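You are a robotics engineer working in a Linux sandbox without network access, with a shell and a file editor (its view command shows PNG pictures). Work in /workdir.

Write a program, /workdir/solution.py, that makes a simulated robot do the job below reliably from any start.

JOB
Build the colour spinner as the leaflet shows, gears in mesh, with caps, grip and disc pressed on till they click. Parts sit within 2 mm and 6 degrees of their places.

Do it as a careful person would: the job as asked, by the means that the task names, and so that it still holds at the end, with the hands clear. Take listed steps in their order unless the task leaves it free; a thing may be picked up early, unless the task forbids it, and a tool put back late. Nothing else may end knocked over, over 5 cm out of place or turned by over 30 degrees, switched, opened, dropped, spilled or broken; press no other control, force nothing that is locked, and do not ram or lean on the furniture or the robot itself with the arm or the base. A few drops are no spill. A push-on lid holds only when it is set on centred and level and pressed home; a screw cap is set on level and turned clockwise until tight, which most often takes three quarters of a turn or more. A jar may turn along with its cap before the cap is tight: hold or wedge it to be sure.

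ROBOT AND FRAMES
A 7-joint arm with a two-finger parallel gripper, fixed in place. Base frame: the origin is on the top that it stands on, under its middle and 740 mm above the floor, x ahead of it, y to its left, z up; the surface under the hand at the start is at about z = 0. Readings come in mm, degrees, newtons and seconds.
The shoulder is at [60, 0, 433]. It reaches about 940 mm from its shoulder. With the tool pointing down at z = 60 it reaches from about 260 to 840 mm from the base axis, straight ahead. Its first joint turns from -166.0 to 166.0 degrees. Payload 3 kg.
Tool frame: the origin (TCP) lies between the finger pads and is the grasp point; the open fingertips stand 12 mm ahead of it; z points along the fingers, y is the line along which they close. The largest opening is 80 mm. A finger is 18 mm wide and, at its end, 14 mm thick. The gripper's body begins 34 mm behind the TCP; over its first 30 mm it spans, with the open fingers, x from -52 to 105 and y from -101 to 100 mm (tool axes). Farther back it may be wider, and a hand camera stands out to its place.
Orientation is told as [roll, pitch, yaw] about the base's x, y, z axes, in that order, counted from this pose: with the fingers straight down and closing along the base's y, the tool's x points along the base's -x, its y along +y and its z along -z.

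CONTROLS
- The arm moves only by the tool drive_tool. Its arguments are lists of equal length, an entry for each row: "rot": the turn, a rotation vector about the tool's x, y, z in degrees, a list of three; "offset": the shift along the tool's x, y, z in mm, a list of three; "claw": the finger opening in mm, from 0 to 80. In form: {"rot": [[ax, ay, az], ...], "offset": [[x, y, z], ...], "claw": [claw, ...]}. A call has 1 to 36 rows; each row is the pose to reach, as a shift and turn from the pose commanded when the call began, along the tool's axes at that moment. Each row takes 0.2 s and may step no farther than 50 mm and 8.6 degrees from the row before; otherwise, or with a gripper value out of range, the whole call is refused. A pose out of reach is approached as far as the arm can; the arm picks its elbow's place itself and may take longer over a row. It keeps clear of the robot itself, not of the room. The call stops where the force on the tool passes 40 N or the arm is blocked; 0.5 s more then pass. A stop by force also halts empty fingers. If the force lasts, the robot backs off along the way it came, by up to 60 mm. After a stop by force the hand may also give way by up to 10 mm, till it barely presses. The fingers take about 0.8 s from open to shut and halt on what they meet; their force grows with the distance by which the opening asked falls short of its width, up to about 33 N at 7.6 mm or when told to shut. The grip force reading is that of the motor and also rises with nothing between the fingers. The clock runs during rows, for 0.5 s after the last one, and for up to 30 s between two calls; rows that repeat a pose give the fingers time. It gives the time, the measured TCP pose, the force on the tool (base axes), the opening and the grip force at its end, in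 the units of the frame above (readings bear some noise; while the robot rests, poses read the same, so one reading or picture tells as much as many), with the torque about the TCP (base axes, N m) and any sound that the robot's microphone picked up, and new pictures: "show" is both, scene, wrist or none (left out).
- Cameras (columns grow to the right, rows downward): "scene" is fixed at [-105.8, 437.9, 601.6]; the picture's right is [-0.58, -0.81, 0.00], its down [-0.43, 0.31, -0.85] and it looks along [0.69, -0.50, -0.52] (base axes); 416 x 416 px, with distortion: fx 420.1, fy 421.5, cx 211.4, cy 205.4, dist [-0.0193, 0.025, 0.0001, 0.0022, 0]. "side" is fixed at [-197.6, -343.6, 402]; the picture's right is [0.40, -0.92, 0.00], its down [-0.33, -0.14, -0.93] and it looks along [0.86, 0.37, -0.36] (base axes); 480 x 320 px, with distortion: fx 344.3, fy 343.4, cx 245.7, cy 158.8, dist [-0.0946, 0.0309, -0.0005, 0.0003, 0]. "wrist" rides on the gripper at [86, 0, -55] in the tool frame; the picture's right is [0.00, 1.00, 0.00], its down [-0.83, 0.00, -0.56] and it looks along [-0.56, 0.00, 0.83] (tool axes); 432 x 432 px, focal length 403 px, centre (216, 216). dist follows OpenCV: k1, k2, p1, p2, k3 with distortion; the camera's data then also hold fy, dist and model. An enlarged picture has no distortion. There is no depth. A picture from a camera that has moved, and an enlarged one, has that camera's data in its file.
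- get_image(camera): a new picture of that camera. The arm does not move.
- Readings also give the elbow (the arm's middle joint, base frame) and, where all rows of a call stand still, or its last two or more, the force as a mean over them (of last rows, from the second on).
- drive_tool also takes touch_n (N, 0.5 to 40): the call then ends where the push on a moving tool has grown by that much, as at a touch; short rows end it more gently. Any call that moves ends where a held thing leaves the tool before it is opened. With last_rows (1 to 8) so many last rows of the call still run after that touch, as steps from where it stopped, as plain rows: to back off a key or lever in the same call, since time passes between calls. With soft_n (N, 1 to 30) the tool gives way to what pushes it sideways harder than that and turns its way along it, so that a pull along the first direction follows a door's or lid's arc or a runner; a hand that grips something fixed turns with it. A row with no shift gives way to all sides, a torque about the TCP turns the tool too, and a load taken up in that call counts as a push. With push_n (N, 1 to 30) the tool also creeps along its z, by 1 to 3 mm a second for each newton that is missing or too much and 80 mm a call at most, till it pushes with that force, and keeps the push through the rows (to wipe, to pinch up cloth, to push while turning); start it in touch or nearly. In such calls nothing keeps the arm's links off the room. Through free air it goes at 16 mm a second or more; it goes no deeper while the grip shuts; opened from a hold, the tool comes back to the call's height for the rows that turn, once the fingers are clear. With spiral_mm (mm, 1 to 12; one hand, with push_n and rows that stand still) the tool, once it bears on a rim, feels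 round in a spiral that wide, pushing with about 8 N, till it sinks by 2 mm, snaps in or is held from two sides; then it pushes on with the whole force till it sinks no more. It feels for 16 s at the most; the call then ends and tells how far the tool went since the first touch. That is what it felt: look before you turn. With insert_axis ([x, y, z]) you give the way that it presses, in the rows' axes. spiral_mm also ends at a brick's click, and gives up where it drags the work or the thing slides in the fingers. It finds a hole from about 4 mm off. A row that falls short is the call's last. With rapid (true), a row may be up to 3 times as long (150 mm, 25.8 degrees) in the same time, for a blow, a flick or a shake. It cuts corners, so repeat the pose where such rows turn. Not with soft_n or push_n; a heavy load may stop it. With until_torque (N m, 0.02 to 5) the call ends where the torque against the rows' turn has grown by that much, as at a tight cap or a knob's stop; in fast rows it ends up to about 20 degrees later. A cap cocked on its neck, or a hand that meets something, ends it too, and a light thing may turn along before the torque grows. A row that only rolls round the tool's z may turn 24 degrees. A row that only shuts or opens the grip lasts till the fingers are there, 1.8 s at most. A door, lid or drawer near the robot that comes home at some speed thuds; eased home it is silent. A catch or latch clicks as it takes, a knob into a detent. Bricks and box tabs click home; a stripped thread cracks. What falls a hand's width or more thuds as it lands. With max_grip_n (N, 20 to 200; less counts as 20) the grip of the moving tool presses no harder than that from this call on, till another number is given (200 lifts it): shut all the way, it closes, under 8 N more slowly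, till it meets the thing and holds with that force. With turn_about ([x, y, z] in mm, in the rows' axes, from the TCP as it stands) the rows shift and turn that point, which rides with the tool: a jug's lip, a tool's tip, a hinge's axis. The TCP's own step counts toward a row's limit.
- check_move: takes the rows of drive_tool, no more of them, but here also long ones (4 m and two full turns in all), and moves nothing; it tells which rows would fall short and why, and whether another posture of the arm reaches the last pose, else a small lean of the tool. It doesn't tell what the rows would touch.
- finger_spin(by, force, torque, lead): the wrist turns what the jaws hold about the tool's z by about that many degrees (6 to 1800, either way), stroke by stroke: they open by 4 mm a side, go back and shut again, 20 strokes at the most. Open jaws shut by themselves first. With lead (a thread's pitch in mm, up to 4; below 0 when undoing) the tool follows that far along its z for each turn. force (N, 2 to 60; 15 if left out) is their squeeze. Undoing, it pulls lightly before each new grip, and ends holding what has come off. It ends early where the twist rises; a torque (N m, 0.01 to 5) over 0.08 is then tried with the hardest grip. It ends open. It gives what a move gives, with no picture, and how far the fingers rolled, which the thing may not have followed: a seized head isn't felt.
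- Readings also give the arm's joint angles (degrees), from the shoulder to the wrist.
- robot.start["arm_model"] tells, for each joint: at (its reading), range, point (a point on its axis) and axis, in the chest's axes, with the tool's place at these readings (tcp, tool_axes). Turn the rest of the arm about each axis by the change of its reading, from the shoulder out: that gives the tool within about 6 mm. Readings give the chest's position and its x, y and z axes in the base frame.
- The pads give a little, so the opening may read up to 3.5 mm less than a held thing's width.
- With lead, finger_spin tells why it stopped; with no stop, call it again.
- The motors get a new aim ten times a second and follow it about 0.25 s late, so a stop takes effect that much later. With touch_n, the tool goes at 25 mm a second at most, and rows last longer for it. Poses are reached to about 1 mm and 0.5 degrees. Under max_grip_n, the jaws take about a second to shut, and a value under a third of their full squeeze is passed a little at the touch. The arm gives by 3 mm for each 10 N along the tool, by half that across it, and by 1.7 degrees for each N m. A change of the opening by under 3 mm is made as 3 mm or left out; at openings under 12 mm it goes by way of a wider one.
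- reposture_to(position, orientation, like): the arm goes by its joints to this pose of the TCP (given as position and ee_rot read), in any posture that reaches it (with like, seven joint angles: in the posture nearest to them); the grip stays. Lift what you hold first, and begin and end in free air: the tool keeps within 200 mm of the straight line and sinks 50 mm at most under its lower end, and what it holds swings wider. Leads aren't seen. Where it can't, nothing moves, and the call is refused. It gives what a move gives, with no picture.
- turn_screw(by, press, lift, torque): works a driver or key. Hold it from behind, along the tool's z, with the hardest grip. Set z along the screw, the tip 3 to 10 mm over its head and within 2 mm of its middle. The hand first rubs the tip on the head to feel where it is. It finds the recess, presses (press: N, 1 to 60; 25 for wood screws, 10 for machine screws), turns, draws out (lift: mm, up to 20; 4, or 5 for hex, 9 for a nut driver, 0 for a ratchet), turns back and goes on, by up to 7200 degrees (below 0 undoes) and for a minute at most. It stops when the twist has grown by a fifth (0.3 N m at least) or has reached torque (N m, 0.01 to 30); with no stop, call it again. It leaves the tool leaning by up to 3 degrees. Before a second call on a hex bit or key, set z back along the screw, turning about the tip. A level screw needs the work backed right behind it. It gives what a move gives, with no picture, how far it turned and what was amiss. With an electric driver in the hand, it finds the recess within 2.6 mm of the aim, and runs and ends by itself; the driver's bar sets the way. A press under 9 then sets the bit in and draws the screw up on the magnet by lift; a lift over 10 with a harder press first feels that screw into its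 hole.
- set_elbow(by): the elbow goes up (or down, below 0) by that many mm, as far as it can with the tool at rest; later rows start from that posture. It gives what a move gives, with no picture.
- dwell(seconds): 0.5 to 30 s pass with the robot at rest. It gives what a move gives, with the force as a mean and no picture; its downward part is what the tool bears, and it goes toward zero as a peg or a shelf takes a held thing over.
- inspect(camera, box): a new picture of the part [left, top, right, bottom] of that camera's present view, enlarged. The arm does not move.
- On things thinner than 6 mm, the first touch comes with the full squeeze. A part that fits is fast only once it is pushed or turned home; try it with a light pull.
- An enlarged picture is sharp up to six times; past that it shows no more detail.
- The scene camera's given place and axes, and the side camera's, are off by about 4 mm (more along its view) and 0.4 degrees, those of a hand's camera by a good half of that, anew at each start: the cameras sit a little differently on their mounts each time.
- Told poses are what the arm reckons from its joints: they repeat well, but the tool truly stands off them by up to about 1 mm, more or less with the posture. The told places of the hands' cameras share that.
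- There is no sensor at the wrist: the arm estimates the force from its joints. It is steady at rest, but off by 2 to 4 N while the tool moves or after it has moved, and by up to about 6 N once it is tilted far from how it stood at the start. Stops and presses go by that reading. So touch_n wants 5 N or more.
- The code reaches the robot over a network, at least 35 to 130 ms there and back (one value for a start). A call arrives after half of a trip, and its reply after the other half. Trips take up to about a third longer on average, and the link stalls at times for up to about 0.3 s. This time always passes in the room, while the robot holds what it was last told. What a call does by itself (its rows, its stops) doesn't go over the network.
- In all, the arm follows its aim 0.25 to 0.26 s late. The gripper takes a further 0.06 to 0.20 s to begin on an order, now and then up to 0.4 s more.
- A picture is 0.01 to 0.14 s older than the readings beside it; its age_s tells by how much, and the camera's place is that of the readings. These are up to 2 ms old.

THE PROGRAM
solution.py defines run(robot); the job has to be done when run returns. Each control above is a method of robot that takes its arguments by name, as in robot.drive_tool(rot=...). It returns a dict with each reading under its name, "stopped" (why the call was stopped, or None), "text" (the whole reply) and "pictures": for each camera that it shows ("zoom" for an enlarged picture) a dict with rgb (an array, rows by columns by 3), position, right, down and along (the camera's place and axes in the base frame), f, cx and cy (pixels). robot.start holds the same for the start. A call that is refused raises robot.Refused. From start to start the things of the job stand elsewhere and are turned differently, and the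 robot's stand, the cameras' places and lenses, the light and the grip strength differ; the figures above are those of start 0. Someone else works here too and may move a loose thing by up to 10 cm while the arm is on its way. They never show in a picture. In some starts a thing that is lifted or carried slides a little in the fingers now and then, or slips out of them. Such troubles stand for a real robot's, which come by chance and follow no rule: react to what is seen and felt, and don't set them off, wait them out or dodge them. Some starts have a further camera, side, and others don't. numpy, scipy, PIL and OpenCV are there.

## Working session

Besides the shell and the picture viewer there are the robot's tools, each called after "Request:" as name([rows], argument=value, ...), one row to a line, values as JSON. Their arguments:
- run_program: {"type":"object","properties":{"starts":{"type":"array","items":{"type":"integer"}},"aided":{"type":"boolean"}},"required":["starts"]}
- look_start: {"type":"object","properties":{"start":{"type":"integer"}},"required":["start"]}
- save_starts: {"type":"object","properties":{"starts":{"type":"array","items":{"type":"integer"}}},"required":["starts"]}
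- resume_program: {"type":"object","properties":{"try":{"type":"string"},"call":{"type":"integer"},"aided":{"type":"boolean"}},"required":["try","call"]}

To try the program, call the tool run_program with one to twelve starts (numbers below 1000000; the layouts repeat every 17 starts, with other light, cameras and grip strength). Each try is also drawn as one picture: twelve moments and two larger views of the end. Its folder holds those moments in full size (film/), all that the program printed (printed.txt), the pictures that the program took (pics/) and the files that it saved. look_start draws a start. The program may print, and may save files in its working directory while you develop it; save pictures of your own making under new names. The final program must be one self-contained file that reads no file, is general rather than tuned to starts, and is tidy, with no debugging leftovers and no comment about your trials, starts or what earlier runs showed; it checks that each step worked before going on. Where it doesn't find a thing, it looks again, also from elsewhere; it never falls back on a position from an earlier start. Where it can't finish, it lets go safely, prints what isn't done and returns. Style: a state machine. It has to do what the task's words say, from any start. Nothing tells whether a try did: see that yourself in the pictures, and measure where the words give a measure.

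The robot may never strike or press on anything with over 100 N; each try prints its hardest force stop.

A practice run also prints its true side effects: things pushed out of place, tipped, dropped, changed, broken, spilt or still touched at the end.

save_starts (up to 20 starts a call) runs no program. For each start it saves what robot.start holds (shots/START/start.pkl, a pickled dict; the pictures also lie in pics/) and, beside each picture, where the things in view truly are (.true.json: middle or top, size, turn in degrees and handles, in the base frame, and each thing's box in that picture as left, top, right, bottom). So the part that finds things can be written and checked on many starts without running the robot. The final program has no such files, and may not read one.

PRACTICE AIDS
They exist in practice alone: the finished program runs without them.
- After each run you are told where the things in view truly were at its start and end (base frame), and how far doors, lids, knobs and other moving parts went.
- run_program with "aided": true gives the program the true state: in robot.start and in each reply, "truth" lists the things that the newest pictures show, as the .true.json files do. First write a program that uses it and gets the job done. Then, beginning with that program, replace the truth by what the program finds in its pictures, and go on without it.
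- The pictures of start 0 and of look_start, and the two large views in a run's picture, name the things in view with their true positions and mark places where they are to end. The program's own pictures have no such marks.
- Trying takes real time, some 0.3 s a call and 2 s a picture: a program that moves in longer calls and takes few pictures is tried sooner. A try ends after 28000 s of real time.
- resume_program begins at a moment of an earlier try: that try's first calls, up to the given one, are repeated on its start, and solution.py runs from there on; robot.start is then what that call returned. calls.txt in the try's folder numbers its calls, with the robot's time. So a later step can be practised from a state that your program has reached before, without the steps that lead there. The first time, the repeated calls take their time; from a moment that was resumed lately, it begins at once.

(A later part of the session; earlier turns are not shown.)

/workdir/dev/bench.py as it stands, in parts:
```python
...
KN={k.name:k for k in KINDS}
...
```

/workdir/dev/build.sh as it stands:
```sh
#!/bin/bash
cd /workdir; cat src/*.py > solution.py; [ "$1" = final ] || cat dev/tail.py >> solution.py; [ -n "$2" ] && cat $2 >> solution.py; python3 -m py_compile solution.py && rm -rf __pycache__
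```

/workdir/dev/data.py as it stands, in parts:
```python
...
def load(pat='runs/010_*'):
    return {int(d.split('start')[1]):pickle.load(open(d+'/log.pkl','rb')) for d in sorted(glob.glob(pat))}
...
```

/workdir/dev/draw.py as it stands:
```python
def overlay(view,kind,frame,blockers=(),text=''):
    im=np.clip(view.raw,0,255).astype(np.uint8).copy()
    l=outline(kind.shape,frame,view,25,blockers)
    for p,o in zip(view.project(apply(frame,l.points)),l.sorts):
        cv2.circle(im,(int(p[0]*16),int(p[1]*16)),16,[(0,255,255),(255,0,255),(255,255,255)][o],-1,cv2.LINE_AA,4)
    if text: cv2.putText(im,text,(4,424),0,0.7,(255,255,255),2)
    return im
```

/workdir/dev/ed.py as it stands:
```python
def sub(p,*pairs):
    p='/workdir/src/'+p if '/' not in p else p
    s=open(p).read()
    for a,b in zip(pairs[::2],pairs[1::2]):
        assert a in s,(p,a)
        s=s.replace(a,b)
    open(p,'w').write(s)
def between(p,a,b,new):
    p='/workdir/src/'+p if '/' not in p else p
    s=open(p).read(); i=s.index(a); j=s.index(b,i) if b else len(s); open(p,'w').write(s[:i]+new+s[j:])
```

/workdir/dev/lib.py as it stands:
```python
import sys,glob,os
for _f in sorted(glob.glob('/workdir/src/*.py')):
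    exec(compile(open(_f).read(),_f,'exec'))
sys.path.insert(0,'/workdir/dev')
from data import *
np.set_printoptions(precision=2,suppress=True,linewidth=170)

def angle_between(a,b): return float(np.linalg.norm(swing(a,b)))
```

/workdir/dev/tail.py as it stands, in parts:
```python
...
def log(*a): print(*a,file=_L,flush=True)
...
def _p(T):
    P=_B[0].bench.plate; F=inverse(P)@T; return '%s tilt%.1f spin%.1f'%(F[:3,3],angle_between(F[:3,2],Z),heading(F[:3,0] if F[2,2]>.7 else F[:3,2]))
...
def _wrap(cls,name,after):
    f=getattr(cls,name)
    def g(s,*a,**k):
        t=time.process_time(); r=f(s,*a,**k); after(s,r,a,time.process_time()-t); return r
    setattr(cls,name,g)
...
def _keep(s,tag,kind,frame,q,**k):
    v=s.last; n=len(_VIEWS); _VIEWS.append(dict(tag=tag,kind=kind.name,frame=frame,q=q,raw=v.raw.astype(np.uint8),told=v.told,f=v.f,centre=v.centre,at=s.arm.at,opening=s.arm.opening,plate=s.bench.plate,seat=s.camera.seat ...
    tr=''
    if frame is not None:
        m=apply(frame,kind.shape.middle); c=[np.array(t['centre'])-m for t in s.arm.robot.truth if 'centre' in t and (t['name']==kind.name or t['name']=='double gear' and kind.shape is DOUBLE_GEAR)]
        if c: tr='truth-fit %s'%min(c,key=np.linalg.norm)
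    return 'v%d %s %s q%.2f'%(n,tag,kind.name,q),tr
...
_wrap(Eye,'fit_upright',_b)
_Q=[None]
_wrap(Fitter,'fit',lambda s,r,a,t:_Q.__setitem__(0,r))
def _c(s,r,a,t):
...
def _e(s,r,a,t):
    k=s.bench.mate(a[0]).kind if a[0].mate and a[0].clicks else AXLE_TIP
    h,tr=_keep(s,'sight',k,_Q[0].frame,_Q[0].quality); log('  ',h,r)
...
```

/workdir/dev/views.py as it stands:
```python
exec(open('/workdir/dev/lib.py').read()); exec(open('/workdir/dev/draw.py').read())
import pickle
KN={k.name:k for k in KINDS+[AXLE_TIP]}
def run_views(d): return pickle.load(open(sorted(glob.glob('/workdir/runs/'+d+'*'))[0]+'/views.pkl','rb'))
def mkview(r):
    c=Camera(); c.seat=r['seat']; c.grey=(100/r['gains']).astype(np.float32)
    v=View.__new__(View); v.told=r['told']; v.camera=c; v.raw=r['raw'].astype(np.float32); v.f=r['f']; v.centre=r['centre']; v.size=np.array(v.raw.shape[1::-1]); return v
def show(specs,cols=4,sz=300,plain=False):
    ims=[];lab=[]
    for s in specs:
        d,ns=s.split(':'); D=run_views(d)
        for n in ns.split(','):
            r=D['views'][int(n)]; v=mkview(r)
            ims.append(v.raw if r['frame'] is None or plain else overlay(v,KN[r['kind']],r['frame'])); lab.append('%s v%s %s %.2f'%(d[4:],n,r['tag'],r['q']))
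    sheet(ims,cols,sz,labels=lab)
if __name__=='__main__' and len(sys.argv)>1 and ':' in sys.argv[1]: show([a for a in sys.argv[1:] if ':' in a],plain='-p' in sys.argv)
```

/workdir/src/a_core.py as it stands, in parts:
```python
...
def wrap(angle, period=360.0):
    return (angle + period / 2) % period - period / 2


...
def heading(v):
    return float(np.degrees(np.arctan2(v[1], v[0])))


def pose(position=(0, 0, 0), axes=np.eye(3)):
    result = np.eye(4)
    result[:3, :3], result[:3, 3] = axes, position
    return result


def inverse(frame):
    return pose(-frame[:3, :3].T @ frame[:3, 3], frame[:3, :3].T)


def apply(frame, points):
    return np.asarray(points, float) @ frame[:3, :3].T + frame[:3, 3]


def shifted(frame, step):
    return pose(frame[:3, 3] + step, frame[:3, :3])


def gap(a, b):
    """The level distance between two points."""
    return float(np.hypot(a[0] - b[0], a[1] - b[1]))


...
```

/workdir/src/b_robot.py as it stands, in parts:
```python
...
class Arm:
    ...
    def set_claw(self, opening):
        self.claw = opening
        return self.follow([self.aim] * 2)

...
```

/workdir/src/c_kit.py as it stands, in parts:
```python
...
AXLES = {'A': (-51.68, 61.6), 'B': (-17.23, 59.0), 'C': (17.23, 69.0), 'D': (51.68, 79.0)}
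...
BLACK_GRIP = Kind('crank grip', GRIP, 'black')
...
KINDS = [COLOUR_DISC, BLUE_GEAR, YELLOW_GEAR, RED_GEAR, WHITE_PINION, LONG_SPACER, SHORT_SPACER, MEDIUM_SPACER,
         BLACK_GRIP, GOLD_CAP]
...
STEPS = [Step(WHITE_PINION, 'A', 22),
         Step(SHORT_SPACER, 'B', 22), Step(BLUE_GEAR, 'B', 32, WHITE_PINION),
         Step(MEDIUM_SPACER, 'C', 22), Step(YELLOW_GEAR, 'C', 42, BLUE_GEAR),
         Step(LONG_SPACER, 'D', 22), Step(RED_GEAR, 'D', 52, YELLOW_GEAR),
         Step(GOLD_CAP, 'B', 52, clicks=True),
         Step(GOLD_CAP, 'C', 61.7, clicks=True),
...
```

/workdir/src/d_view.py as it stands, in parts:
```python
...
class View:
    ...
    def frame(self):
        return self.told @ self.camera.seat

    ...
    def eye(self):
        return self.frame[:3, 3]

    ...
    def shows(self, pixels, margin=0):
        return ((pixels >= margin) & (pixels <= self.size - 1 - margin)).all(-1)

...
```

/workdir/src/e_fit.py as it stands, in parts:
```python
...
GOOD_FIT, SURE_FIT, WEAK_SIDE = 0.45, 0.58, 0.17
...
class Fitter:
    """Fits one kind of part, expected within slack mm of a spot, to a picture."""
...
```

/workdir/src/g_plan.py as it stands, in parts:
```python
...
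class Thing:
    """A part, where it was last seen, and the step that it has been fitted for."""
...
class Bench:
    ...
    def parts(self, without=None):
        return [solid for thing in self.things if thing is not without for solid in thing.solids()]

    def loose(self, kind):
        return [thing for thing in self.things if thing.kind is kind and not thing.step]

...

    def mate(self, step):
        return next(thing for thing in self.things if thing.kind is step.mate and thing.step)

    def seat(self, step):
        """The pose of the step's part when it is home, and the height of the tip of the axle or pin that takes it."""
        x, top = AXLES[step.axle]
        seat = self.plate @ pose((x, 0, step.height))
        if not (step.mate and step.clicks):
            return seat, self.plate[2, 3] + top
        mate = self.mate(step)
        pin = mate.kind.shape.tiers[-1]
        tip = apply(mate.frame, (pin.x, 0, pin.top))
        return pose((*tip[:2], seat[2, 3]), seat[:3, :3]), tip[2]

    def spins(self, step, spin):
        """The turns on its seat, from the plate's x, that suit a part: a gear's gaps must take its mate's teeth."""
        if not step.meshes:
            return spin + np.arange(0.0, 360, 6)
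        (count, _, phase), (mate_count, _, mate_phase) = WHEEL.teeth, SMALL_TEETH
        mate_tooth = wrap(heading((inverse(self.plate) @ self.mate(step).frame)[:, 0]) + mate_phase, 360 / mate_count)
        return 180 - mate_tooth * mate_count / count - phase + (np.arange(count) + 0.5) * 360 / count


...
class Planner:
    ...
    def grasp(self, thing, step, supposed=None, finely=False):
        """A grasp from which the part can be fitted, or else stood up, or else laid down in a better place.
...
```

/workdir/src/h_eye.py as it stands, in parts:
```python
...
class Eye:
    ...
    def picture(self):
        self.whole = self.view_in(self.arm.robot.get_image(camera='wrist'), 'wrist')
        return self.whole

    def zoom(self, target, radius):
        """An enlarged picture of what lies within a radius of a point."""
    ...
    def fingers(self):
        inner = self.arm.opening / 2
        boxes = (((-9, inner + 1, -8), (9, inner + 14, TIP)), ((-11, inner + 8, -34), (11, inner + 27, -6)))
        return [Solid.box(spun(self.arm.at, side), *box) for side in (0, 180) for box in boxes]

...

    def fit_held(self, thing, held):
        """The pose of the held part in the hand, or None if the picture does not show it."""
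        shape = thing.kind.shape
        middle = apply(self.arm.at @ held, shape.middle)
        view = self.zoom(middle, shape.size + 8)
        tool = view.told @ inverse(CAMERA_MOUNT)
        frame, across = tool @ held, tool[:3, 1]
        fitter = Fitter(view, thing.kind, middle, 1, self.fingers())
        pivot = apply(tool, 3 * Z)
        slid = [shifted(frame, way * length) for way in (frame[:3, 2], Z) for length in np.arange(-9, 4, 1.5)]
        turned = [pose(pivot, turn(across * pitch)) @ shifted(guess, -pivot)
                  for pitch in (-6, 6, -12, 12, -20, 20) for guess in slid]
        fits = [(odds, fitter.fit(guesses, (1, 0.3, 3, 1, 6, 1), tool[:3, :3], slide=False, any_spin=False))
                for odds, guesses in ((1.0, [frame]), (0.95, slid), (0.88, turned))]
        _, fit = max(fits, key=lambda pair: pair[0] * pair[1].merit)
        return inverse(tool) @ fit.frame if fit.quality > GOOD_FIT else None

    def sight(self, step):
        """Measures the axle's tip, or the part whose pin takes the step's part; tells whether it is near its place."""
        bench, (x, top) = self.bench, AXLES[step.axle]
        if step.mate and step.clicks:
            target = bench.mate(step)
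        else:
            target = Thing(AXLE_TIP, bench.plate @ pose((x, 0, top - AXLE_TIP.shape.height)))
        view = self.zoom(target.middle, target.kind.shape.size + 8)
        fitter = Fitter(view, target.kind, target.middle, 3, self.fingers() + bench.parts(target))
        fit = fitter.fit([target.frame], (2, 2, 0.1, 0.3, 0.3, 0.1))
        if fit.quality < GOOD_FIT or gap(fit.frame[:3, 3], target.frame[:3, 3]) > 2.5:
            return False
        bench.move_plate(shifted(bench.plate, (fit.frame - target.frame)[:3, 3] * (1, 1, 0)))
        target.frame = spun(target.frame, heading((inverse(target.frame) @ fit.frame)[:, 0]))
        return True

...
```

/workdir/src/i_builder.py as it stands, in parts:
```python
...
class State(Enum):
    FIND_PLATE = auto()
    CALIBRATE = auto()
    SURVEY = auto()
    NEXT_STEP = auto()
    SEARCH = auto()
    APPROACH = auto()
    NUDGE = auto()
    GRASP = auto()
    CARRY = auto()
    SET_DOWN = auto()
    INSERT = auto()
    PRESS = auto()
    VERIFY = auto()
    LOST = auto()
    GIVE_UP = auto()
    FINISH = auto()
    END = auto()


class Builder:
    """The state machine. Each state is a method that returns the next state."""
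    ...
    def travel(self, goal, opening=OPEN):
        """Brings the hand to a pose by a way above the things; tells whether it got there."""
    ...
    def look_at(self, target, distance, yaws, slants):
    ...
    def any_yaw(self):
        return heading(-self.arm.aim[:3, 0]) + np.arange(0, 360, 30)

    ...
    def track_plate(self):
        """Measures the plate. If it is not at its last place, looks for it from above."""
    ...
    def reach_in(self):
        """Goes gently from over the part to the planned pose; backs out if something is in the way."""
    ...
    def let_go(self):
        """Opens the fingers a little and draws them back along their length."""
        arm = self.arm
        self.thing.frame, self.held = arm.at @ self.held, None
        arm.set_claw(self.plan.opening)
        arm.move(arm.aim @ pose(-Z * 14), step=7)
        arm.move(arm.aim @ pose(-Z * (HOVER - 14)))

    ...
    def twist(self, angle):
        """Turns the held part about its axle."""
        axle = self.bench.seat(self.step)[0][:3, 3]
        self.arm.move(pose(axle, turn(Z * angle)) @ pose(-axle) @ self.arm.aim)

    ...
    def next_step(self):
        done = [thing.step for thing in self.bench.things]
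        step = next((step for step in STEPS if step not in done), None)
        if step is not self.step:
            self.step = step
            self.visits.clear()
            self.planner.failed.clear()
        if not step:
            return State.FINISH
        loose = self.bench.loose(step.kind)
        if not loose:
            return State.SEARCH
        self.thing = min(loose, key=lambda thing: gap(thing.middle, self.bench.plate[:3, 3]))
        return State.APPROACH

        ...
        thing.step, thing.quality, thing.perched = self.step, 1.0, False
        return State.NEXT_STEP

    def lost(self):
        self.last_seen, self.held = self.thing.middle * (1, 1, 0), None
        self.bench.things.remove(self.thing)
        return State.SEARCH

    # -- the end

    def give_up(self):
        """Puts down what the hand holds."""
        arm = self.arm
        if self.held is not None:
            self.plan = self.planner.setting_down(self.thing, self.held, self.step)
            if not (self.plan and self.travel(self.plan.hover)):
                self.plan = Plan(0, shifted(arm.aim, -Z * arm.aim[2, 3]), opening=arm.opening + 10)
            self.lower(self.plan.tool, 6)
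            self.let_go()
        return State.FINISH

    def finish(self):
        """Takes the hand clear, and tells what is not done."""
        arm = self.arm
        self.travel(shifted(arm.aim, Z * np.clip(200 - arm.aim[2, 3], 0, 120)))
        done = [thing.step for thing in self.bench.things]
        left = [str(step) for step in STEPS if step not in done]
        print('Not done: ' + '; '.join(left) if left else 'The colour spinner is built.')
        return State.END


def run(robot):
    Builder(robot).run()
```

```bash
cd /workdir; awk '/crank grip on/{f=1} /colour disc on/{f=0} f' runs/029_start134/log.txt | cut -c1-220 | tail -40; cat dev/an.py | head -50
```

```text
> APPROACH #372 t467 cpu90 crank grip on the crank gear
   plan grasp [ 183.2 -367.2   16.7] y-135 p0 r0 c2 0.9s
   #373 set_e {'by': 150} t469 [332.5, -347.3, 140.6] F [-0.6, -1.4, 0.0] op 80.0 out of reach, approached as far as the arm can: row 1
   v62 loose crank grip q0.72 [107.   71.7   0. ] tilt0.0 spin-137.8  0.8s
   plan grasp [ 182.2 -367.2   16.7] y-135 p-0 r-0 c0 0.5s
> GRASP #377 t472 cpu92 
   #379 drive {'touch_n': 8} t478 [181.7, -366.9, 16.3] F [0.0, -0.2, -0.1] op 28.9 
> CARRY #382 t481 cpu92 
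   plan fitting [ 259.6 -343.7   79.8] y-45 p0 r-0 c5 0.1s
   v63 held crank grip q0.66 moved [-1.  -0.2  0.4] turned [-0.1  0.2 -0. ]  0.3s
   plate moved 0.50 0.21 -0.00deg
   v64 sight crank gear q0.64 True
   plan fitting [ 258.5 -342.7   80.2] y-45 p-0 r-0 c0 0.0s
> INSERT #387 t486 cpu93 
   #391 drive {'touch_n': 16.0} t492 [258.2, -343.8, 90.5] F [-0.3, -1.3, 0.4] op 14.0 stopped in row 5: touch
> PRESS #391 t492 cpu93 
   #392 drive {'push_n': 30.0} t495 [257.6, -343.1, 85.7] F [-5.6, 6.5, 28.8] op 14.0 
   #394 drive {'touch_n': 40.0} t497 [258.1, -343.5, 87.4] F [-0.8, 0.1, 0.9] op 14.0 stopped in row 5: the force on the tool passed its limit at 44 N (the readings are from after the stop); the commanded pose is now the
   #396 drive {'push_n': 30.0, 'spiral_mm': 2} t515 [257.3, -344.1, 84.1] F [2.3, -0.1, 5.9] op 14.0 the tool went since the first touch: [-0.7, -0.6, -1.4]
   #398 drive {'touch_n': 40.0} t517 [256.0, -343.9, 76.1] F [1.2, -0.7, 2.0] op 14.0 heard: snap | stopped in row 6: the force on the tool passed its limit at 45 N (the readings are from after the stop); the commanded p
> VERIFY #402 t521 cpu93 
   plate moved -0.29 -0.30 -0.10deg
   v65 upright crank grip q0.83 [68.9  0.4 64.2] tilt0.6 spin-48.2  0.3s
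> NEXT_STEP #407 t525 cpu94 
#!/usr/bin/env python3
"""an.py run-number... : terse summary of runs"""
import sys,glob,re,os
SH={'NUDGE':'N','APPROACH':'a','GRASP':'g','CARRY':'c','INSERT':'i','VERIFY':'v','PRESS':'p','SET_DOWN':'D','LOST':'L','SEARCH':'S','GIVE_UP':'!','FINISH':'F','END':'','NEXT_STEP':' ','FIND_PLATE':'f','CALIBRATE':'k','SURVEY':'u'}
args=[a for a in sys.argv[1:] if not a.startswith('-')]; verbose='-q' not in sys.argv
nums=[]
for a in args:
    if '-' in a: x,y=a.split('-'); nums+=range(int(x),int(y)+1)
    else: nums.append(int(a))
for n in nums:
    for d in glob.glob('/workdir/runs/%03d_*'%n):
        if not os.path.exists(d+'/log.txt'): print(os.path.basename(d),'no log'); continue
        L=open(d+'/log.txt').read().split('\n'); seq=''; notes=[]; step=''; last=''
        for l in L:
            l=l.strip()
            if l.startswith('>'):
                w=l.split(); seq+=SH.get(w[1],w[1]); last=' '.join(w[2:5])
                if w[1]=='APPROACH': step=' '.join(w[5:7])+w[-1][-1:]
                continue
            m=re.search(r' q(\d\.\d\d)',l); bad=False
            if re.search(r'REFUSED|DROP|ROUTE|hardest|passed its|CHECK|NO ROUTE|NOT TRACKED|Traceback|Error|spiral|thud|blocked|force passed|left the',l): bad=True
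            if m and re.search(r'held|upright|sight',l) and (float(m[1])<0.5 or 'False' in l or 'none' in l): bad=True
            mm=re.match(r'plate moved (\S+) (\S+) (\S+)deg',l)
            if mm and (abs(float(mm[1]))+abs(float(mm[2]))>2.5 or abs(float(mm[3]))>1): bad=True
            if "touch_n': 8" in l and 'touch' in l.split('op')[-1]: bad=True
            mm=re.search(r'moved \[(.*?)\] turned \[(.*?)\]',l)
            if mm and (max(abs(float(x)) for x in mm[1].split())>2.5 or max(abs(float(x)) for x in mm[2].split())>4): bad=True
            if bad: notes.append('    %s| %s'%(step,re.sub(r' +',' ',l).replace('drive ','').replace("'",'')[:150]))
        print(os.path.basename(d),last,seq.replace('agciv','.').replace('agcipv',':').replace(' ','_').replace('._','.').replace(':_',':'))
        if verbose: print('\n'.join(notes[:14]+['    +%d more'%(len(notes)-14)]*(len(notes)>14))) if notes else None
```

```bash
cd /workdir; python3 - <<'EOF'
exec(open('/workdir/dev/ed.py').read())
sub('h_eye.py',
'''    def fit_held(self, thing, held):''',
'''    def fit_level(self, thing, slack):
        """Fits a part whose height is known, and which may stand up to slack mm aside."""
        view = self.zoom(thing.middle, thing.kind.shape.size + slack + 5)
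        fitter = Fitter(view, thing.kind, thing.middle, slack, self.fingers() + self.bench.parts(thing))
        return fitter.fit([thing.frame], (2, 2, 0.1, 0.3, 0.3, 0.1))

    def fit_held(self, thing, held):''',
'''        view = self.zoom(target.middle, target.kind.shape.size + 8)
        fitter = Fitter(view, target.kind, target.middle, 3, self.fingers() + bench.parts(target))
        fit = fitter.fit([target.frame], (2, 2, 0.1, 0.3, 0.3, 0.1))
''','''        fit = self.fit_level(target, 3)
''')
sub('g_plan.py',
'''    def mate(self, step):
        return next(thing for thing in self.things if thing.kind is step.mate and thing.step)
''','''    def fitted(self, kind):
        return next(thing for thing in self.things if thing.kind is kind and thing.step)

    def axle(self, name):
        return self.plate @ pose(X * AXLES[name][0])
''',
'''        x, top = AXLES[step.axle]
        seat = self.plate @ pose((x, 0, step.height))
        if not (step.mate and step.clicks):
            return seat, self.plate[2, 3] + top
        mate = self.mate(step)
''','''        seat = shifted(self.axle(step.axle), Z * step.height)
        if not (step.mate and step.clicks):
            return seat, self.plate[2, 3] + AXLES[step.axle][1]
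        mate = self.fitted(step.mate)
''',
"""        mate_tooth = wrap(heading((inverse(self.plate) @ self.mate(step).frame)[:, 0]) + mate_phase, 360 / mate_count)
""","""        mate_spin = heading((inverse(self.plate) @ self.fitted(step.mate).frame)[:, 0])
        mate_tooth = wrap(mate_spin + mate_phase, 360 / mate_count)
""")
sub('h_eye.py',"bench.mate(step)","bench.fitted(step.mate)")
sub('/workdir/dev/tail.py',"s.bench.mate(a[0])","s.bench.fitted(a[0].mate)")
sub('i_builder.py',
"    LOST = auto()\n","    LOST = auto()\n    CHECK_CRANK = auto()\n    TURN_CRANK = auto()\n",
"axle = self.bench.seat(self.step)[0][:3, 3]","axle = self.bench.axle(self.step.axle)[:3, 3]",
"""        if not step:
            return State.FINISH
""","""        if not step:
            return State.CHECK_CRANK
""",
'''    # -- the end

''','''    # -- the end

    def crank_turn(self):
        """How far the crank with its grip stands turned from the way that the leaflet shows."""
        return heading(apply(inverse(self.bench.axle(self.step.axle)), self.thing.middle))

    def check_crank(self):
        """Looks whether the pressing has turned the crank."""
        self.thing = self.bench.fitted(BLACK_GRIP)
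        self.step = self.thing.step
        fit = self.eye.fit_level(self.thing, 6)
        if fit.quality > GOOD_FIT:
            self.thing.frame = fit.frame
        return State.TURN_CRANK if abs(self.crank_turn()) > 4.5 and self.visits[State.TURN_CRANK] < 2 else State.FINISH

    def turn_crank(self):
        """Turns the crank back by its grip."""
        plan = self.plan = self.planner.grasp(self.thing, self.step)
        if plan and self.travel(plan.hover, plan.opening) and self.reach_in():
            self.arm.set_claw(0)
            self.held = inverse(plan.tool) @ self.thing.frame
            self.twist(-self.crank_turn())
            self.let_go()
        return State.CHECK_CRANK if self.track_plate() else State.FINISH

''')
sub('/workdir/dev/tail.py',"_Q=[None]\n","""def _l(s,r,a,t): h,tr=_keep(s,'level',a[0].kind,r.frame,r.quality,guess=a[0].frame); a[1]==3 or log('  ',h,_p(r.frame),tr,'%.1fs'%t)
_wrap(Eye,'fit_level',_l)
_Q=[None]
""")
sub('/workdir/dev/an.py',"SH={","SH={'CHECK_CRANK':'K','TURN_CRANK':'T',")
EOF
grep -n "mate(" src/*.py dev/t_rand.py dev/drop.py
cat > dev/mkresume.py <<'EOF'
"""mkresume.py run_dir view_index STATE [kind to lose]: writes /tmp/resume.py, a tail that restores the state of that view"""
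import sys,pickle,base64
D=pickle.load(open('/workdir/runs/%s/views.pkl'%sys.argv[1],'rb')); r=D['views'][int(sys.argv[2])]
S=dict(plate=r['plate'],board=D['views'][0]['plate'],leaflet=D['leaflet'],things=r['things'],seat=r['seat'],gains=r['gains'])
open('/tmp/resume.py','w').write('''
import base64
def _restore(s):
    S=pickle.loads(base64.b64decode(%r)); b=s.bench; KN={k.name:k for k in KINDS}
    b.plate,b.board,b.leaflet=S['plate'],S['board'],S['leaflet']; s.eye.camera.seat=S['seat']; s.eye.camera.grey=np.float32(100/S['gains'])
    b.things=[Thing(KN[k],f) for k,f in S['things']]
    for st in STEPS:
        if st.mate and not any(t.kind is st.mate and t.step for t in b.things): break
        seat=b.seat(st)[0]; c=[t for t in b.loose(st.kind) if gap(t.frame[:3,3],seat[:3,3])<4 and abs(t.frame[2,3]-seat[2,3])<3]
        if not c: break
        c[0].step=st
    s.arm.claw=s.arm.opening if s.arm.opening>79 else s.arm.opening+1; s.arm.raise_elbow=s.arm.raise_elbow; s.eye.picture()
    log('restored',[str(t.step) for t in b.things if t.step])
    if %r:
        s.next_step(); s.thing.frame=shifted(s.thing.frame,(s.arm.at-s.thing.frame)[:3,3]*(1,1,0)); return State.LOST
    s.track_plate()
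    return State.%s
Builder.find_plate=_restore
'''%(base64.b64encode(pickle.dumps(S)),sys.argv[3]=='LOST',sys.argv[3]))
EOF
tail -12 runs/029_start134/log.txt | cut -c1-200; tail -3 runs/029_start134/calls.txt | cut -c1-200; python3 dev/mkresume.py 029_start134 -1 NEXT_STEP; dev/build.sh dev /tmp/resume.py
```

```text
   plan fitting [ 345.4 -428.7   82.9] y-115 p-0 r-0 c0 0.0s
> INSERT #422 t542 cpu96 
   #426 drive {'touch_n': 16.0} t548 [344.9, -429.1, 83.1] F [-1.4, -1.8, 2.2] op 51.1 
> PRESS #426 t548 cpu96 
   #427 drive {'push_n': 30.0} t550 [344.6, -429.5, 79.3] F [-7.9, 6.1, 29.9] op 50.7 heard: snap
> VERIFY #431 t555 cpu96 
   plate moved -0.10 0.20 0.09deg
   v69 upright colour disc q0.72 [-51.7   0.   65.6] tilt0.4 spin-135.3  0.2s
> NEXT_STEP #436 t557 cpu97 
> FINISH #436 t557 cpu97 
   #437 set_e {'by': 150} t559 [332.6, -347.5, 141.5] F [1.9, -1.5, 0.0] op 80.0 out of reach, approached as far as the arm can: row 1
> END #439 t560 cpu97 
437 558.6 s set_elbow
438 558.7 s check_move
439 559.9 s drive_tool
```

Request:
resume_program(try="029_start134", call=436)

```text
start 134: the program crashed; ended at 558 s after 0 calls; force stops 2, the hardest at 45 N; side effects: none; picture: runs/031_start134/film.png
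truly, at the start (base frame, mm): gear plate middle [308.0, -393.0, 46.0], turned 135.0 degrees; tall pinion middle [390.0, -487.0, 38.0], turned 170.0 degrees; short spacer middle [567.0, -401.0, 5.0], turned 110.0 degrees; medium spacer middle [175.0, -291.0, 22.0], turned 120.0 degrees; long spacer middle [614.0, -487.0, 15.0], turned 124.0 degrees; double gear middle [488.0, -554.0, 22.0], turned 56.0 degrees; double gear middle [117.0, -216.0, 22.0], turned 135.0 degrees; crank gear middle [100.0, -313.0, 13.0], turned -129.0 degrees; axle cap middle [530.0, -509.0, 19.0], turned -76.0 degrees; axle cap middle [334.0, -287.0, 19.0], turned 66.0 degrees; axle cap middle [180.0, -117.0, 19.0], turned -102.0 degrees; crank grip middle [181.0, -368.0, 12.0], turned -94.0 degrees; colour disc middle [455.0, -401.0, 18.0], turned 135.0 degrees; gear project board middle [336.0, -364.0, 10.0], turned 135.0 degrees; colour spinner leaflet middle [49.0, -490.0, 133.0], turned 129.0 degrees
truly, at the end (base frame, mm): gear plate middle [308.0, -392.0, 46.0], turned 135.0 degrees; tall pinion middle [344.0, -429.0, 48.0], turned -142.0 degrees; short spacer middle [320.0, -404.0, 27.0], turned 177.0 degrees; medium spacer middle [296.0, -380.0, 32.0], turned -139.0 degrees; long spacer middle [271.0, -356.0, 37.0], turned -174.0 degrees; double gear middle [320.0, -405.0, 42.0], turned 73.0 degrees; double gear middle [296.0, -380.0, 52.0], turned 157.0 degrees; crank gear middle [271.0, -356.0, 65.0], turned 143.0 degrees; axle cap middle [296.0, -380.0, 68.0], turned -57.0 degrees; axle cap middle [320.0, -405.0, 58.0], turned 90.0 degrees; axle cap middle [271.0, -356.0, 78.0], turned -131.0 degrees; crank grip middle [257.0, -345.0, 75.0], turned 0.0 degrees; colour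 disc middle [344.0, -429.0, 72.0], turned 135.0 degrees; gear project board middle [336.0, -364.0, 10.0], turned 135.0 degrees; colour spinner leaflet middle [49.0, -490.0, 133.0], turned 129.0 degrees
Traceback (most recent call last):
  File "solution.py", line 2226, in run
    b=_B[0]=Builder(_Robot(robot))
            ~~~~~~~^^^^^^^^^^^^^^^
  File "solution.py", line 1738, in __init__
    self.eye, self.planner = Eye(self.arm, self.bench), Planner(self.arm, self.bench)
                             ~~~^^^^^^^^^^^^^^^^^^^^^^
  File "solution.py", line 1572, in __init__
    self.whole = View(arm.robot.start['pictures']['wrist'], self.camera)
                      ~~~~~~~~~~~~~~~~~~~~~~~~~~~^^^^^^^^^
KeyError: 'wrist'
```

```bash
cd /workdir; python3 - <<'EOF'
exec(open('/workdir/dev/ed.py').read())
sub('/workdir/dev/mkresume.py',"Builder.find_plate=_restore\n","""Builder.find_plate=_restore
_run=run
def run(robot):
    robot.start['pictures']=robot.get_image(camera='wrist')['pictures']
    _run(robot)
""")
EOF
python3 dev/mkresume.py 029_start134 -1 NEXT_STEP; dev/build.sh dev /tmp/resume.py
```

```text
(no output)
```

Request:
resume_program(try="029_start134", call=436)

```text
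start 134: the program ran to its end; ended at 582 s after 26 calls; force stops 0; side effects: none; picture: runs/032_start134/film.png
truly, at the start (base frame, mm): gear plate middle [308.0, -393.0, 46.0], turned 135.0 degrees; tall pinion middle [390.0, -487.0, 38.0], turned 170.0 degrees; short spacer middle [567.0, -401.0, 5.0], turned 110.0 degrees; medium spacer middle [175.0, -291.0, 22.0], turned 120.0 degrees; long spacer middle [614.0, -487.0, 15.0], turned 124.0 degrees; double gear middle [488.0, -554.0, 22.0], turned 56.0 degrees; double gear middle [117.0, -216.0, 22.0], turned 135.0 degrees; crank gear middle [100.0, -313.0, 13.0], turned -129.0 degrees; axle cap middle [530.0, -509.0, 19.0], turned -76.0 degrees; axle cap middle [334.0, -287.0, 19.0], turned 66.0 degrees; axle cap middle [180.0, -117.0, 19.0], turned -102.0 degrees; crank grip middle [181.0, -368.0, 12.0], turned -94.0 degrees; colour disc middle [455.0, -401.0, 18.0], turned 135.0 degrees; gear project board middle [336.0, -364.0, 10.0], turned 135.0 degrees; colour spinner leaflet middle [49.0, -490.0, 133.0], turned 129.0 degrees
truly, at the end (base frame, mm): gear plate middle [308.0, -392.0, 46.0], turned 135.0 degrees; tall pinion middle [344.0, -429.0, 48.0], turned -142.0 degrees; medium spacer middle [295.0, -380.0, 32.0], turned -139.0 degrees; long spacer middle [271.0, -356.0, 37.0], turned -174.0 degrees; double gear middle [320.0, -405.0, 42.0], turned 68.0 degrees; double gear middle [295.0, -380.0, 52.0], turned 166.0 degrees; crank gear middle [271.0, -356.0, 65.0], turned 134.0 degrees; axle cap middle [296.0, -380.0, 68.0], turned -57.0 degrees; axle cap middle [320.0, -405.0, 58.0], turned 90.0 degrees; axle cap middle [271.0, -356.0, 78.0], turned -131.0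 degrees; crank grip middle [259.0, -343.0, 75.0], turned -9.0 degrees; colour disc middle [344.0, -429.0, 72.0], turned 136.0 degrees; gear project board middle [336.0, -364.0, 10.0], turned 135.0 degrees; colour spinner leaflet middle [49.0, -490.0, 133.0], turned 129.0 degrees
The colour spinner is built.
```

```bash
cd /workdir; cut -c1-200 runs/032_start134/log.txt
```

```text
restored ['colour disc on the tall pinion', 'blue gear on axle B', 'long spacer on axle D', 'short spacer on axle B', 'axle cap on axle C', 'crank gear on axle D', 'medium spacer on axle C', 'crank gr
   #2 set_e {'by': 150} t558 [332.5, -347.7, 141.6] F [1.9, -1.4, -0.1] op 80.0 out of reach, approached as far as the arm can: row 1
   plate moved -0.04 0.15 0.01deg
> CHECK_CRANK #6 t561 cpu1 
   v0 level crank grip q0.84 [69.1  1.5 63.2] tilt0.1 spin-48.2  0.3s
> TURN_CRANK #7 t561 cpu1 
   plan grasp [ 258.  -343.9   79.9] y-45 p-0 r-0 c4 1.2s
   #8 set_e {'by': 150} t563 [333.0, -347.8, 141.4] F [0.4, -1.2, -0.1] op 80.0 out of reach, approached as far as the arm can: row 1
   #12 drive {'touch_n': 8} t570 [257.2, -343.4, 79.4] F [-0.1, -1.4, -0.7] op 28.9 
   plate moved 0.21 -0.10 -0.05deg
> CHECK_CRANK #21 t579 cpu3 
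   v1 level crank grip q0.84 [69.6 -1.2 62.9] tilt0.2 spin-53.3  0.3s
> FINISH #22 t579 cpu3 
   #23 set_e {'by': 150} t581 [333.2, -347.4, 141.7] F [-0.2, -1.7, -0.5] op 80.0 out of reach, approached as far as the arm can: row 1
> END #25 t582 cpu3 
```

```bash
cd /workdir; ls runs/029_start133; for d in runs/029_* runs/030_* runs/026_* runs/025_*; do [ -f $d/log.txt ] && echo "$(basename $d) $(grep 'upright crank gear' $d/log.txt | tail -1 | cut -c25-75) | $(grep 'upright crank grip' $d/log.txt | tail -1| cut -c25-130) | $(grep 'upright axle cap' $d/log.txt | tail -1| cut -c23-50)"; done
```

```text
calls.txt
film
film.png
log.txt
pics
printed.txt
solution.py
views.pkl
029_start128 r q0.60 [51.8  0.1 51.7] tilt0.9 spin-0.8  0.6s | p q0.84 [69.4 -0.8 63.5] tilt0.1 spin2.5  0.2s | p q0.78 [51.7  0.  71.1] til
029_start129 r q0.61 [51.6  0.2 51.4] tilt1.2 spin0.0  0.6s | p q0.86 [69.4 -0.5 63.1] tilt0.2 spin117.2  0.3s | p q0.79 [51.7  0.1 70.8] til
029_start130 r q0.60 [51.6 -0.  51.8] tilt0.7 spin-0.0  0.6s | p q0.83 [69.5 -0.6 62.7] tilt0.2 spin152.0  0.3s | p q0.79 [51.7  0.  71. ] til
029_start131 r q0.62 [51.8 -0.1 51.8] tilt0.9 spin0.2  0.7s | p q0.85 [69.5 -0.4 63.5] tilt0.1 spin96.6  0.3s | p q0.79 [51.7  0.  71. ] til
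029_start132 r q0.59 [51.9  0.1 51.5] tilt0.9 spin-1.6  0.7s | p q0.82 [69.3 -0.9 63. ] tilt0.3 spin105.0  0.3s | p q0.78 [51.8  0.1 70.8] til
029_start133 r q0.59 [51.3  0.  51.6] tilt1.0 spin-0.6  0.6s | p q0.82 [69.2 -1.  63.4] tilt0.1 spin101.7  0.3s | p q0.77 [51.6  0.1 70.5] til
029_start134 r q0.62 [51.6  0.  51.3] tilt0.7 spin0.9  0.6s | p q0.83 [68.9  0.4 64.2] tilt0.6 spin-48.2  0.3s | p q0.79 [51.8  0.  70.6] til
029_start135 r q0.60 [51.7 -0.1 51.3] tilt1.0 spin0.7  0.7s |  | p q0.79 [51.8  0.1 70.7] til
029_start137 r q0.60 [51.9  0.  51.7] tilt1.3 spin-0.3  0.6s | p q0.83 [69.3 -0.7 63.3] tilt0.1 spin145.0  0.3s | p q0.79 [51.8  0.1 70.9] til
029_start138 r q0.62 [51.8 -0.  52. ] tilt0.7 spin-0.4  0.7s | p q0.84 [69.5 -0.8 62.7] tilt0.4 spin53.0  0.3s | p q0.80 [51.7  0.  71. ] til
029_start139 r q0.61 [51.7 -0.  51.4] tilt0.6 spin-0.2  0.6s | p q0.84 [69.4 -0.4 63.4] tilt0.1 spin112.6  0.3s | p q0.80 [51.6  0.1 70.8] til
029_start140 r q0.60 [51.8  0.  51.1] tilt0.6 spin1.0  0.6s | p q0.83 [69.6 -0.2 63.1] tilt0.1 spin52.1  0.3s | p q0.81 [51.7  0.1 70.9] til
030_start0 r q0.62 [51.8 -0.  51.5] tilt0.9 spin0.9 truth-fit  | p q0.84 [69.8  0.2 63.3] tilt0.1 spin41.2 truth-fit [-0.3 -1.4 -0.2] 0.3s | p q0.79 [51.9 -0.  71.2] til
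030_start1  |  | 
030_start2 r q0.60 [51.7  0.1 51.8] tilt0.7 spin-0.9 truth-fit | p q0.84 [69.5 -1.1 62.7] tilt0.1 spin-153.9 truth-fit [ 0.5 -2.7  0.3] 0.3s | p q0.78 [51.8  0.1 70.8] til
030_start3  |  | 
030_start4 r q0.62 [51.8 -0.  51.8] tilt0.8 spin-0.2 truth-fit | p q0.81 [69.3 -1.2 63.2] tilt0.1 spin45.0 truth-fit [-0.3 -0.4 -0.6] 0.3s | p q0.79 [51.7  0.  70.9] til
030_start5 r q0.62 [51.4  0.  51.6] tilt1.0 spin1.1 truth-fit  | p q0.84 [69.   0.2 63.4] tilt0.1 spin104.4 truth-fit [-0.8 -2.1 -1.4] 0.3s | p q0.79 [51.6  0.1 70.7] til
030_start6 r q0.58 [51.6 -0.1 51.8] tilt1.2 spin1.1 truth-fit  | p q0.83 [69.7 -0.2 63.3] tilt0.1 spin144.8 truth-fit [-0.6 -0.1 -0.8] 0.3s | p q0.78 [51.7  0.1 71. ] til
030_start7 r q0.61 [51.4 -0.  51.4] tilt0.7 spin1.4 truth-fit  | p q0.83 [69.3  0.3 63.1] tilt0.2 spin-5.5 truth-fit [ 0.2 -1.   0.3] 0.3s | p q0.78 [51.8 -0.1 71.2] til
```

```bash
cd /workdir; python3 - <<'EOF'
exec(open('/workdir/dev/ed.py').read())
sub('i_builder.py',
'''        """Looks whether the pressing has turned the crank."""''','''        """Looks from above whether the pressing has turned the crank."""''',
'''        fit = self.eye.fit_level(self.thing, 6)
        if fit.quality > GOOD_FIT:
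            self.thing.frame = fit.frame
        return State.TURN_CRANK if abs(self.crank_turn()) > 4.5 and self.visits[State.TURN_CRANK] < 2 else State.FINISH
''','''        if self.look_at(self.thing.middle, 170, self.any_yaw(), (8, 16, 24, 34)):
            fit = self.eye.fit_level(self.thing, 6)
            self.thing.frame = fit.frame
            if fit.quality > SURE_FIT and abs(self.crank_turn()) > 4.5 and self.visits[State.TURN_CRANK] < 2:
                return State.TURN_CRANK
        return State.FINISH
''')
EOF
dev/build.sh dev /tmp/resume.py
```

```text
(no output)
```

Request:
resume_program(try="029_start134", call=436)

```text
start 134: the program ran to its end; ended at 590 s after 32 calls; force stops 0; side effects: none; picture: runs/033_start134/film.png
truly, at the start (base frame, mm): gear plate middle [308.0, -393.0, 46.0], turned 135.0 degrees; tall pinion middle [390.0, -487.0, 38.0], turned 170.0 degrees; short spacer middle [567.0, -401.0, 5.0], turned 110.0 degrees; medium spacer middle [175.0, -291.0, 22.0], turned 120.0 degrees; long spacer middle [614.0, -487.0, 15.0], turned 124.0 degrees; double gear middle [488.0, -554.0, 22.0], turned 56.0 degrees; double gear middle [117.0, -216.0, 22.0], turned 135.0 degrees; crank gear middle [100.0, -313.0, 13.0], turned -129.0 degrees; axle cap middle [530.0, -509.0, 19.0], turned -76.0 degrees; axle cap middle [334.0, -287.0, 19.0], turned 66.0 degrees; axle cap middle [180.0, -117.0, 19.0], turned -102.0 degrees; crank grip middle [181.0, -368.0, 12.0], turned -94.0 degrees; colour disc middle [455.0, -401.0, 18.0], turned 135.0 degrees; gear project board middle [336.0, -364.0, 10.0], turned 135.0 degrees; colour spinner leaflet middle [49.0, -490.0, 133.0], turned 129.0 degrees
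truly, at the end (base frame, mm): gear plate middle [308.0, -392.0, 46.0], turned 135.0 degrees; tall pinion middle [345.0, -429.0, 48.0], turned -142.0 degrees; medium spacer middle [295.0, -380.0, 32.0], turned -138.0 degrees; long spacer middle [271.0, -356.0, 37.0], turned -174.0 degrees; double gear middle [320.0, -405.0, 42.0], turned 70.0 degrees; double gear middle [295.0, -380.0, 52.0], turned 165.0 degrees; crank gear middle [271.0, -356.0, 65.0], turned 135.0 degrees; axle cap middle [296.0, -380.0, 68.0], turned -57.0 degrees; axle cap middle [320.0, -405.0, 58.0], turned 90.0 degrees; axle cap middle [271.0, -356.0, 78.0], turned -131.0 degrees; crank grip middle [259.0, -343.0, 75.0], turned -9.0 degrees; colour disc middle [345.0, -429.0, 72.0], turned 135.0 degrees; gear project board middle [336.0, -364.0, 10.0], turned 135.0 degrees; colour spinner leaflet middle [49.0, -490.0, 133.0], turned 129.0 degrees
The colour spinner is built.
```

```bash
cd /workdir; cut -c1-200 runs/033_start134/log.txt; python3 dev/views.py 033_start134:0,1
```

```text
restored ['colour disc on the tall pinion', 'blue gear on axle B', 'long spacer on axle D', 'short spacer on axle B', 'axle cap on axle C', 'crank gear on axle D', 'medium spacer on axle C', 'crank gr
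   #2 set_e {'by': 150} t559 [332.5, -347.7, 141.6] F [1.9, -1.5, 0.0] op 80.0 out of reach, approached as far as the arm can: row 1
   plate moved -0.05 0.15 0.02deg
> CHECK_CRANK #6 t561 cpu1 
   #7 set_e {'by': 150} t562 [333.0, -347.8, 141.4] F [0.4, -1.1, -0.1] op 80.0 out of reach, approached as far as the arm can: row 1
   v0 level crank grip q0.66 [69.6  2.5 63.2] tilt0.1 spin-48.2  0.3s
> TURN_CRANK #11 t565 cpu1 
   plan grasp [ 257.6 -345.    79.8] y-35 p-0 r0 c4 1.3s
   #15 drive {'touch_n': 8} t574 [257.1, -344.6, 79.7] F [-0.3, -0.9, 2.3] op 28.9 
   plate moved 0.08 -0.15 -0.03deg
> CHECK_CRANK #24 t583 cpu3 
   #25 set_e {'by': 150} t585 [332.9, -347.8, 141.6] F [0.3, -1.3, 0.7] op 80.0 out of reach, approached as far as the arm can: row 1
   v1 level crank grip q0.69 [69.7 -0.4 63.1] tilt0.1 spin-56.2  0.3s
> FINISH #29 t588 cpu3 
> END #31 t590 cpu3 
```

View /workdir/pics/g.png

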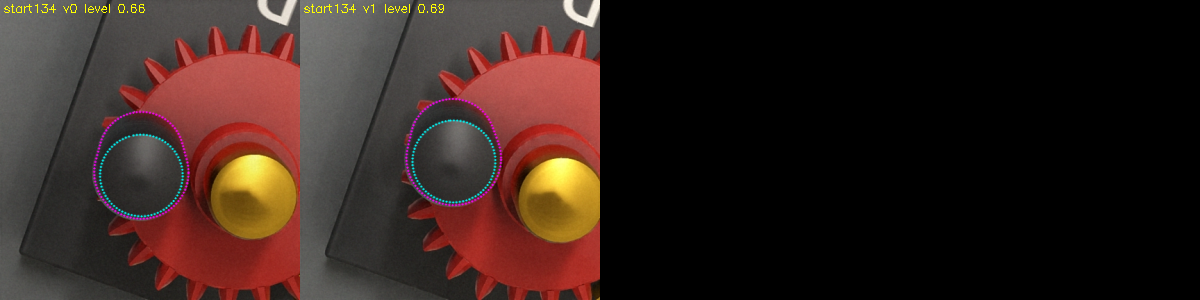

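```bash
cd /workdir; for d in 030_start0 030_start4 030_start6 030_start1 030_start3 029_start135; do echo == $d; awk '/DROP|left the/{buf=$0; n=3; lv=v} / v[0-9]+ /{v=$1} /^> LOST/{if(n){print "   lastview",lv, "|", buf; print $0; n=0}}' runs/$d/log.txt | cut -c1-230 | tail -4; done
```

```text
== 030_start0
   lastview v74 |    DROP crank grip from [-169.1  -43.1  130.7] to ['[-142.1  -65.9   19.5] tilt90']
> LOST #494 t659 cpu138 
   lastview v82 |    DROP colour disc from [-54.3   7.4 135.4] to ['[-100.6  -35.8   23.5] tilt166']
> LOST #562 t756 cpu152 
== 030_start4
   lastview v65 |    DROP crank gear from [139.   38.2 109.4] to ['[147.9  42.9  24. ] tilt0']
> LOST #386 t505 cpu159 
   lastview v100 |    DROP colour disc from [-54.4   7.4 135.4] to ['[-113.   29.   17.] tilt180']
> LOST #664 t926 cpu251 
== 030_start6
   lastview v62 |    DROP axle cap from [ 16.    1.6 131. ] to ['[-45.1 -75.8  17.8] tilt90']
> LOST #388 t500 cpu121 
   lastview v80 |    DROP colour disc from [-54.3   7.4 135.4] to ['[-109.8  -29.4   20.8] tilt168']
> LOST #535 t688 cpu146 
== 030_start1
   lastview v29 |    DROP blue gear from [-76.1   6.4 122.1] to ['[-109.3    6.3   26.4] tilt12']
> LOST #207 t322 cpu106 
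   lastview v39 |    DROP yellow gear from [  3.3  14.7 137.1] to ['[22.6 79.4  9.4] tilt178']
> LOST #281 t422 cpu128 
== 030_start3
   lastview v29 |    DROP short spacer from [-154.2  -36.2   99.2] to ['[-196.2  -66.6   16.3] tilt0']
> LOST #167 t234 cpu67 
   lastview v37 |    DROP blue gear from [-157.5  -11.5  113. ] to ['[-212.1   41.3   21.3] tilt180']
> LOST #223 t304 cpu81 
== 029_start135
   lastview v84 |    #485 drive {} t641 [381.7, 453.1, 115.6] F [2.1, 1.3, 0.6] op 0.0 heard: thud | stopped in row 9: the held thing left the tool; the commanded pose is now the measured one
> LOST #485 t641 cpu171 
```

```bash
cd /workdir; cat > dev/mkresume.py <<'EOF'
"""mkresume.py run_dir:view_index:time:STATE ...: writes /tmp/resume.py, a tail that restores the state of that view"""
import sys,pickle,base64
SS=[]
for a in sys.argv[1:]:
    d,v,t,st=a.split(':'); D=pickle.load(open('/workdir/runs/%s/views.pkl'%d,'rb')); r=D['views'][int(v)]
    SS.append(dict(plate=r['plate'],board=D['views'][0]['plate'],leaflet=D['leaflet'],things=r['things'],seat=r['seat'],gains=r['gains'],time=float(t),state=st))
open('/tmp/resume.py','w').write('''
import base64
def _restore(s):
    S=min(pickle.loads(base64.b64decode(%r)),key=lambda S:abs(S['time']-s.arm.reply['time'])); b=s.bench; KN={k.name:k for k in KINDS}
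    b.plate,b.board,b.leaflet=S['plate'],S['board'],S['leaflet']; s.eye.camera.seat=S['seat']; s.eye.camera.grey=np.float32(100/S['gains'])
    b.things=[Thing(KN[k],f) for k,f in S['things']]
    for st in STEPS:
        if st.mate and not any(t.kind is st.mate and t.step for t in b.things): break
        seat=b.seat(st)[0]; c=[t for t in b.loose(st.kind) if gap(t.frame[:3,3],seat[:3,3])<4 and abs(t.frame[2,3]-seat[2,3])<3]
        if not c: break
        c[0].step=st
    s.arm.claw=s.arm.opening if s.arm.opening>79 else s.arm.opening+1; s.eye.picture()
    log('restored',sum(bool(t.step) for t in b.things))
    if S['state']=='LOST':
        s.next_step(); s.thing.frame=shifted(s.thing.frame,(s.arm.at-s.thing.frame)[:3,3]*(1,1,0)); return State.LOST
    s.track_plate()
    return State[S['state']]
Builder.find_plate=_restore
_run=run
def run(robot):
    robot.start['pictures']=robot.get_image(camera='wrist')['pictures']
    _run(robot)
'''%(base64.b64encode(pickle.dumps(SS)),))
EOF
python3 dev/mkresume.py 030_start0:82:756:LOST 030_start4:100:926:LOST 030_start6:80:688:LOST 030_start1:39:422:LOST 030_start3:37:304:LOST 029_start135:84:641:LOST; dev/build.sh dev /tmp/resume.py; for p in "030_start0 562" "030_start4 664" "030_start6 535" "030_start1 281" "030_start3 223" "029_start135 485"; do set -- $p; grep "^$2 " runs/$1/calls.txt; done
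```

```text
562 755.8 s get_image
664 926.2 s get_image
535 688.5 s get_image
281 421.8 s get_image
223 303.7 s get_image
485 641.2 s drive_tool
```

Request:
resume_program(try="030_start0", call=562)

```text
start 0: the program ran to its end; ended at 935 s after 91 calls; force stops 0; side effects: none; picture: runs/034_start0/film.png
truly, at the start (base frame, mm): gear plate middle [495.0, -60.0, 46.0], turned -180.0 degrees; tall pinion middle [465.0, -159.0, 26.0], turned 89.0 degrees; short spacer middle [780.0, 120.0, 5.0], turned 114.0 degrees; medium spacer middle [286.0, 20.0, 22.0], turned -90.0 degrees; long spacer middle [654.0, -10.0, 27.0], turned -87.0 degrees; double gear middle [787.0, -46.0, 22.0], turned 115.0 degrees; double gear middle [235.0, -70.0, 22.0], turned -180.0 degrees; crank gear middle [335.0, -70.0, 25.0], turned -180.0 degrees; axle cap middle [673.0, 107.0, 7.0], turned 12.0 degrees; axle cap middle [489.0, 65.0, 19.0], turned -26.0 degrees; axle cap middle [215.0, -129.0, 7.0], turned -85.0 degrees; crank grip middle [439.0, 59.0, 20.0], turned -178.0 degrees; colour disc middle [605.0, 38.0, 18.0], turned 180.0 degrees; gear project board middle [495.0, -20.0, 10.0], turned 180.0 degrees
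truly, at the end (base frame, mm): gear plate middle [495.0, -60.0, 46.0], turned 180.0 degrees; tall pinion middle [547.0, -61.0, 48.0], turned 97.0 degrees; medium spacer middle [478.0, -60.0, 32.0], turned -23.0 degrees; long spacer middle [443.0, -60.0, 37.0], turned -27.0 degrees; double gear middle [512.0, -60.0, 42.0], turned 107.0 degrees; double gear middle [478.0, -60.0, 52.0], turned -117.0 degrees; crank gear middle [443.0, -60.0, 65.0], turned -178.0 degrees; axle cap middle [478.0, -60.0, 68.0], turned 29.0 degrees; axle cap middle [512.0, -60.0, 58.0], turned -58.0 degrees; axle cap middle [443.0, -60.0, 78.0], turned -56.0 degrees; crank grip middle [425.0, -61.0, 75.0], turned 15.0 degrees; colour disc middle [596.0, -25.0, 24.0], turned 84.0 degrees; gear project board middle [495.0, -20.0, 10.0], turned -180.0 degrees; colour spinner leaflet middle [411.0, -306.0, 133.0], turned 176.0 degrees
Not done: colour disc on the tall pinion
```

Request:
resume_program(try="030_start3", call=223)

```text
start 3: the program ran to its end; ended at 803 s after 367 calls; force stops 1, the hardest at 40 N; side effects: none; picture: runs/035_start3/film.png
truly, at the start (base frame, mm): gear plate middle [343.0, -357.0, 46.0], turned 135.0 degrees; tall pinion middle [409.0, -265.0, 38.0], turned 50.0 degrees; short spacer middle [607.0, -439.0, 17.0], turned -96.0 degrees; medium spacer middle [194.0, -227.0, 22.0], turned 90.0 degrees; long spacer middle [509.0, -472.0, 27.0], turned 61.0 degrees; double gear middle [545.0, -561.0, 22.0], turned -173.0 degrees; double gear middle [152.0, -180.0, 22.0], turned 135.0 degrees; crank gear middle [106.0, -252.0, 13.0], turned 109.0 degrees; axle cap middle [660.0, -436.0, 7.0], turned -21.0 degrees;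 axle cap middle [186.0, -365.0, 7.0], turned -43.0 degrees; axle cap middle [262.0, -24.0, 7.0], turned 170.0 degrees; crank grip middle [259.0, -289.0, 20.0], turned -99.0 degrees; colour disc middle [490.0, -366.0, 18.0], turned 135.0 degrees; colour spinner leaflet middle [216.0, -604.0, 133.0], turned 135.0 degrees; gear project board middle [371.0, -329.0, 10.0], turned 135.0 degrees
truly, at the end (base frame, mm): gear plate middle [343.0, -357.0, 46.0], turned 135.0 degrees; tall pinion middle [379.0, -394.0, 48.0], turned 175.0 degrees; medium spacer middle [330.0, -345.0, 32.0], turned 150.0 degrees; long spacer middle [306.0, -321.0, 37.0], turned 134.0 degrees; double gear middle [355.0, -369.0, 42.0], turned 43.0 degrees; double gear middle [331.0, -345.0, 52.0], turned 129.0 degrees; crank gear middle [306.0, -321.0, 65.0], turned 136.0 degrees; axle cap middle [330.0, -345.0, 68.0], turned -3.0 degrees; axle cap middle [355.0, -369.0, 58.0], turned -19.0 degrees; axle cap middle [306.0, -320.0, 78.0], turned 169.0 degrees; crank grip middle [293.0, -308.0, 75.0], turned 118.0 degrees; colour disc middle [379.0, -394.0, 72.0], turned 134.0 degrees; gear project board middle [371.0, -329.0, 10.0], turned 135.0 degrees; colour spinner leaflet middle [216.0, -604.0, 133.0], turned 135.0 degrees
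The colour spinner is built.
```

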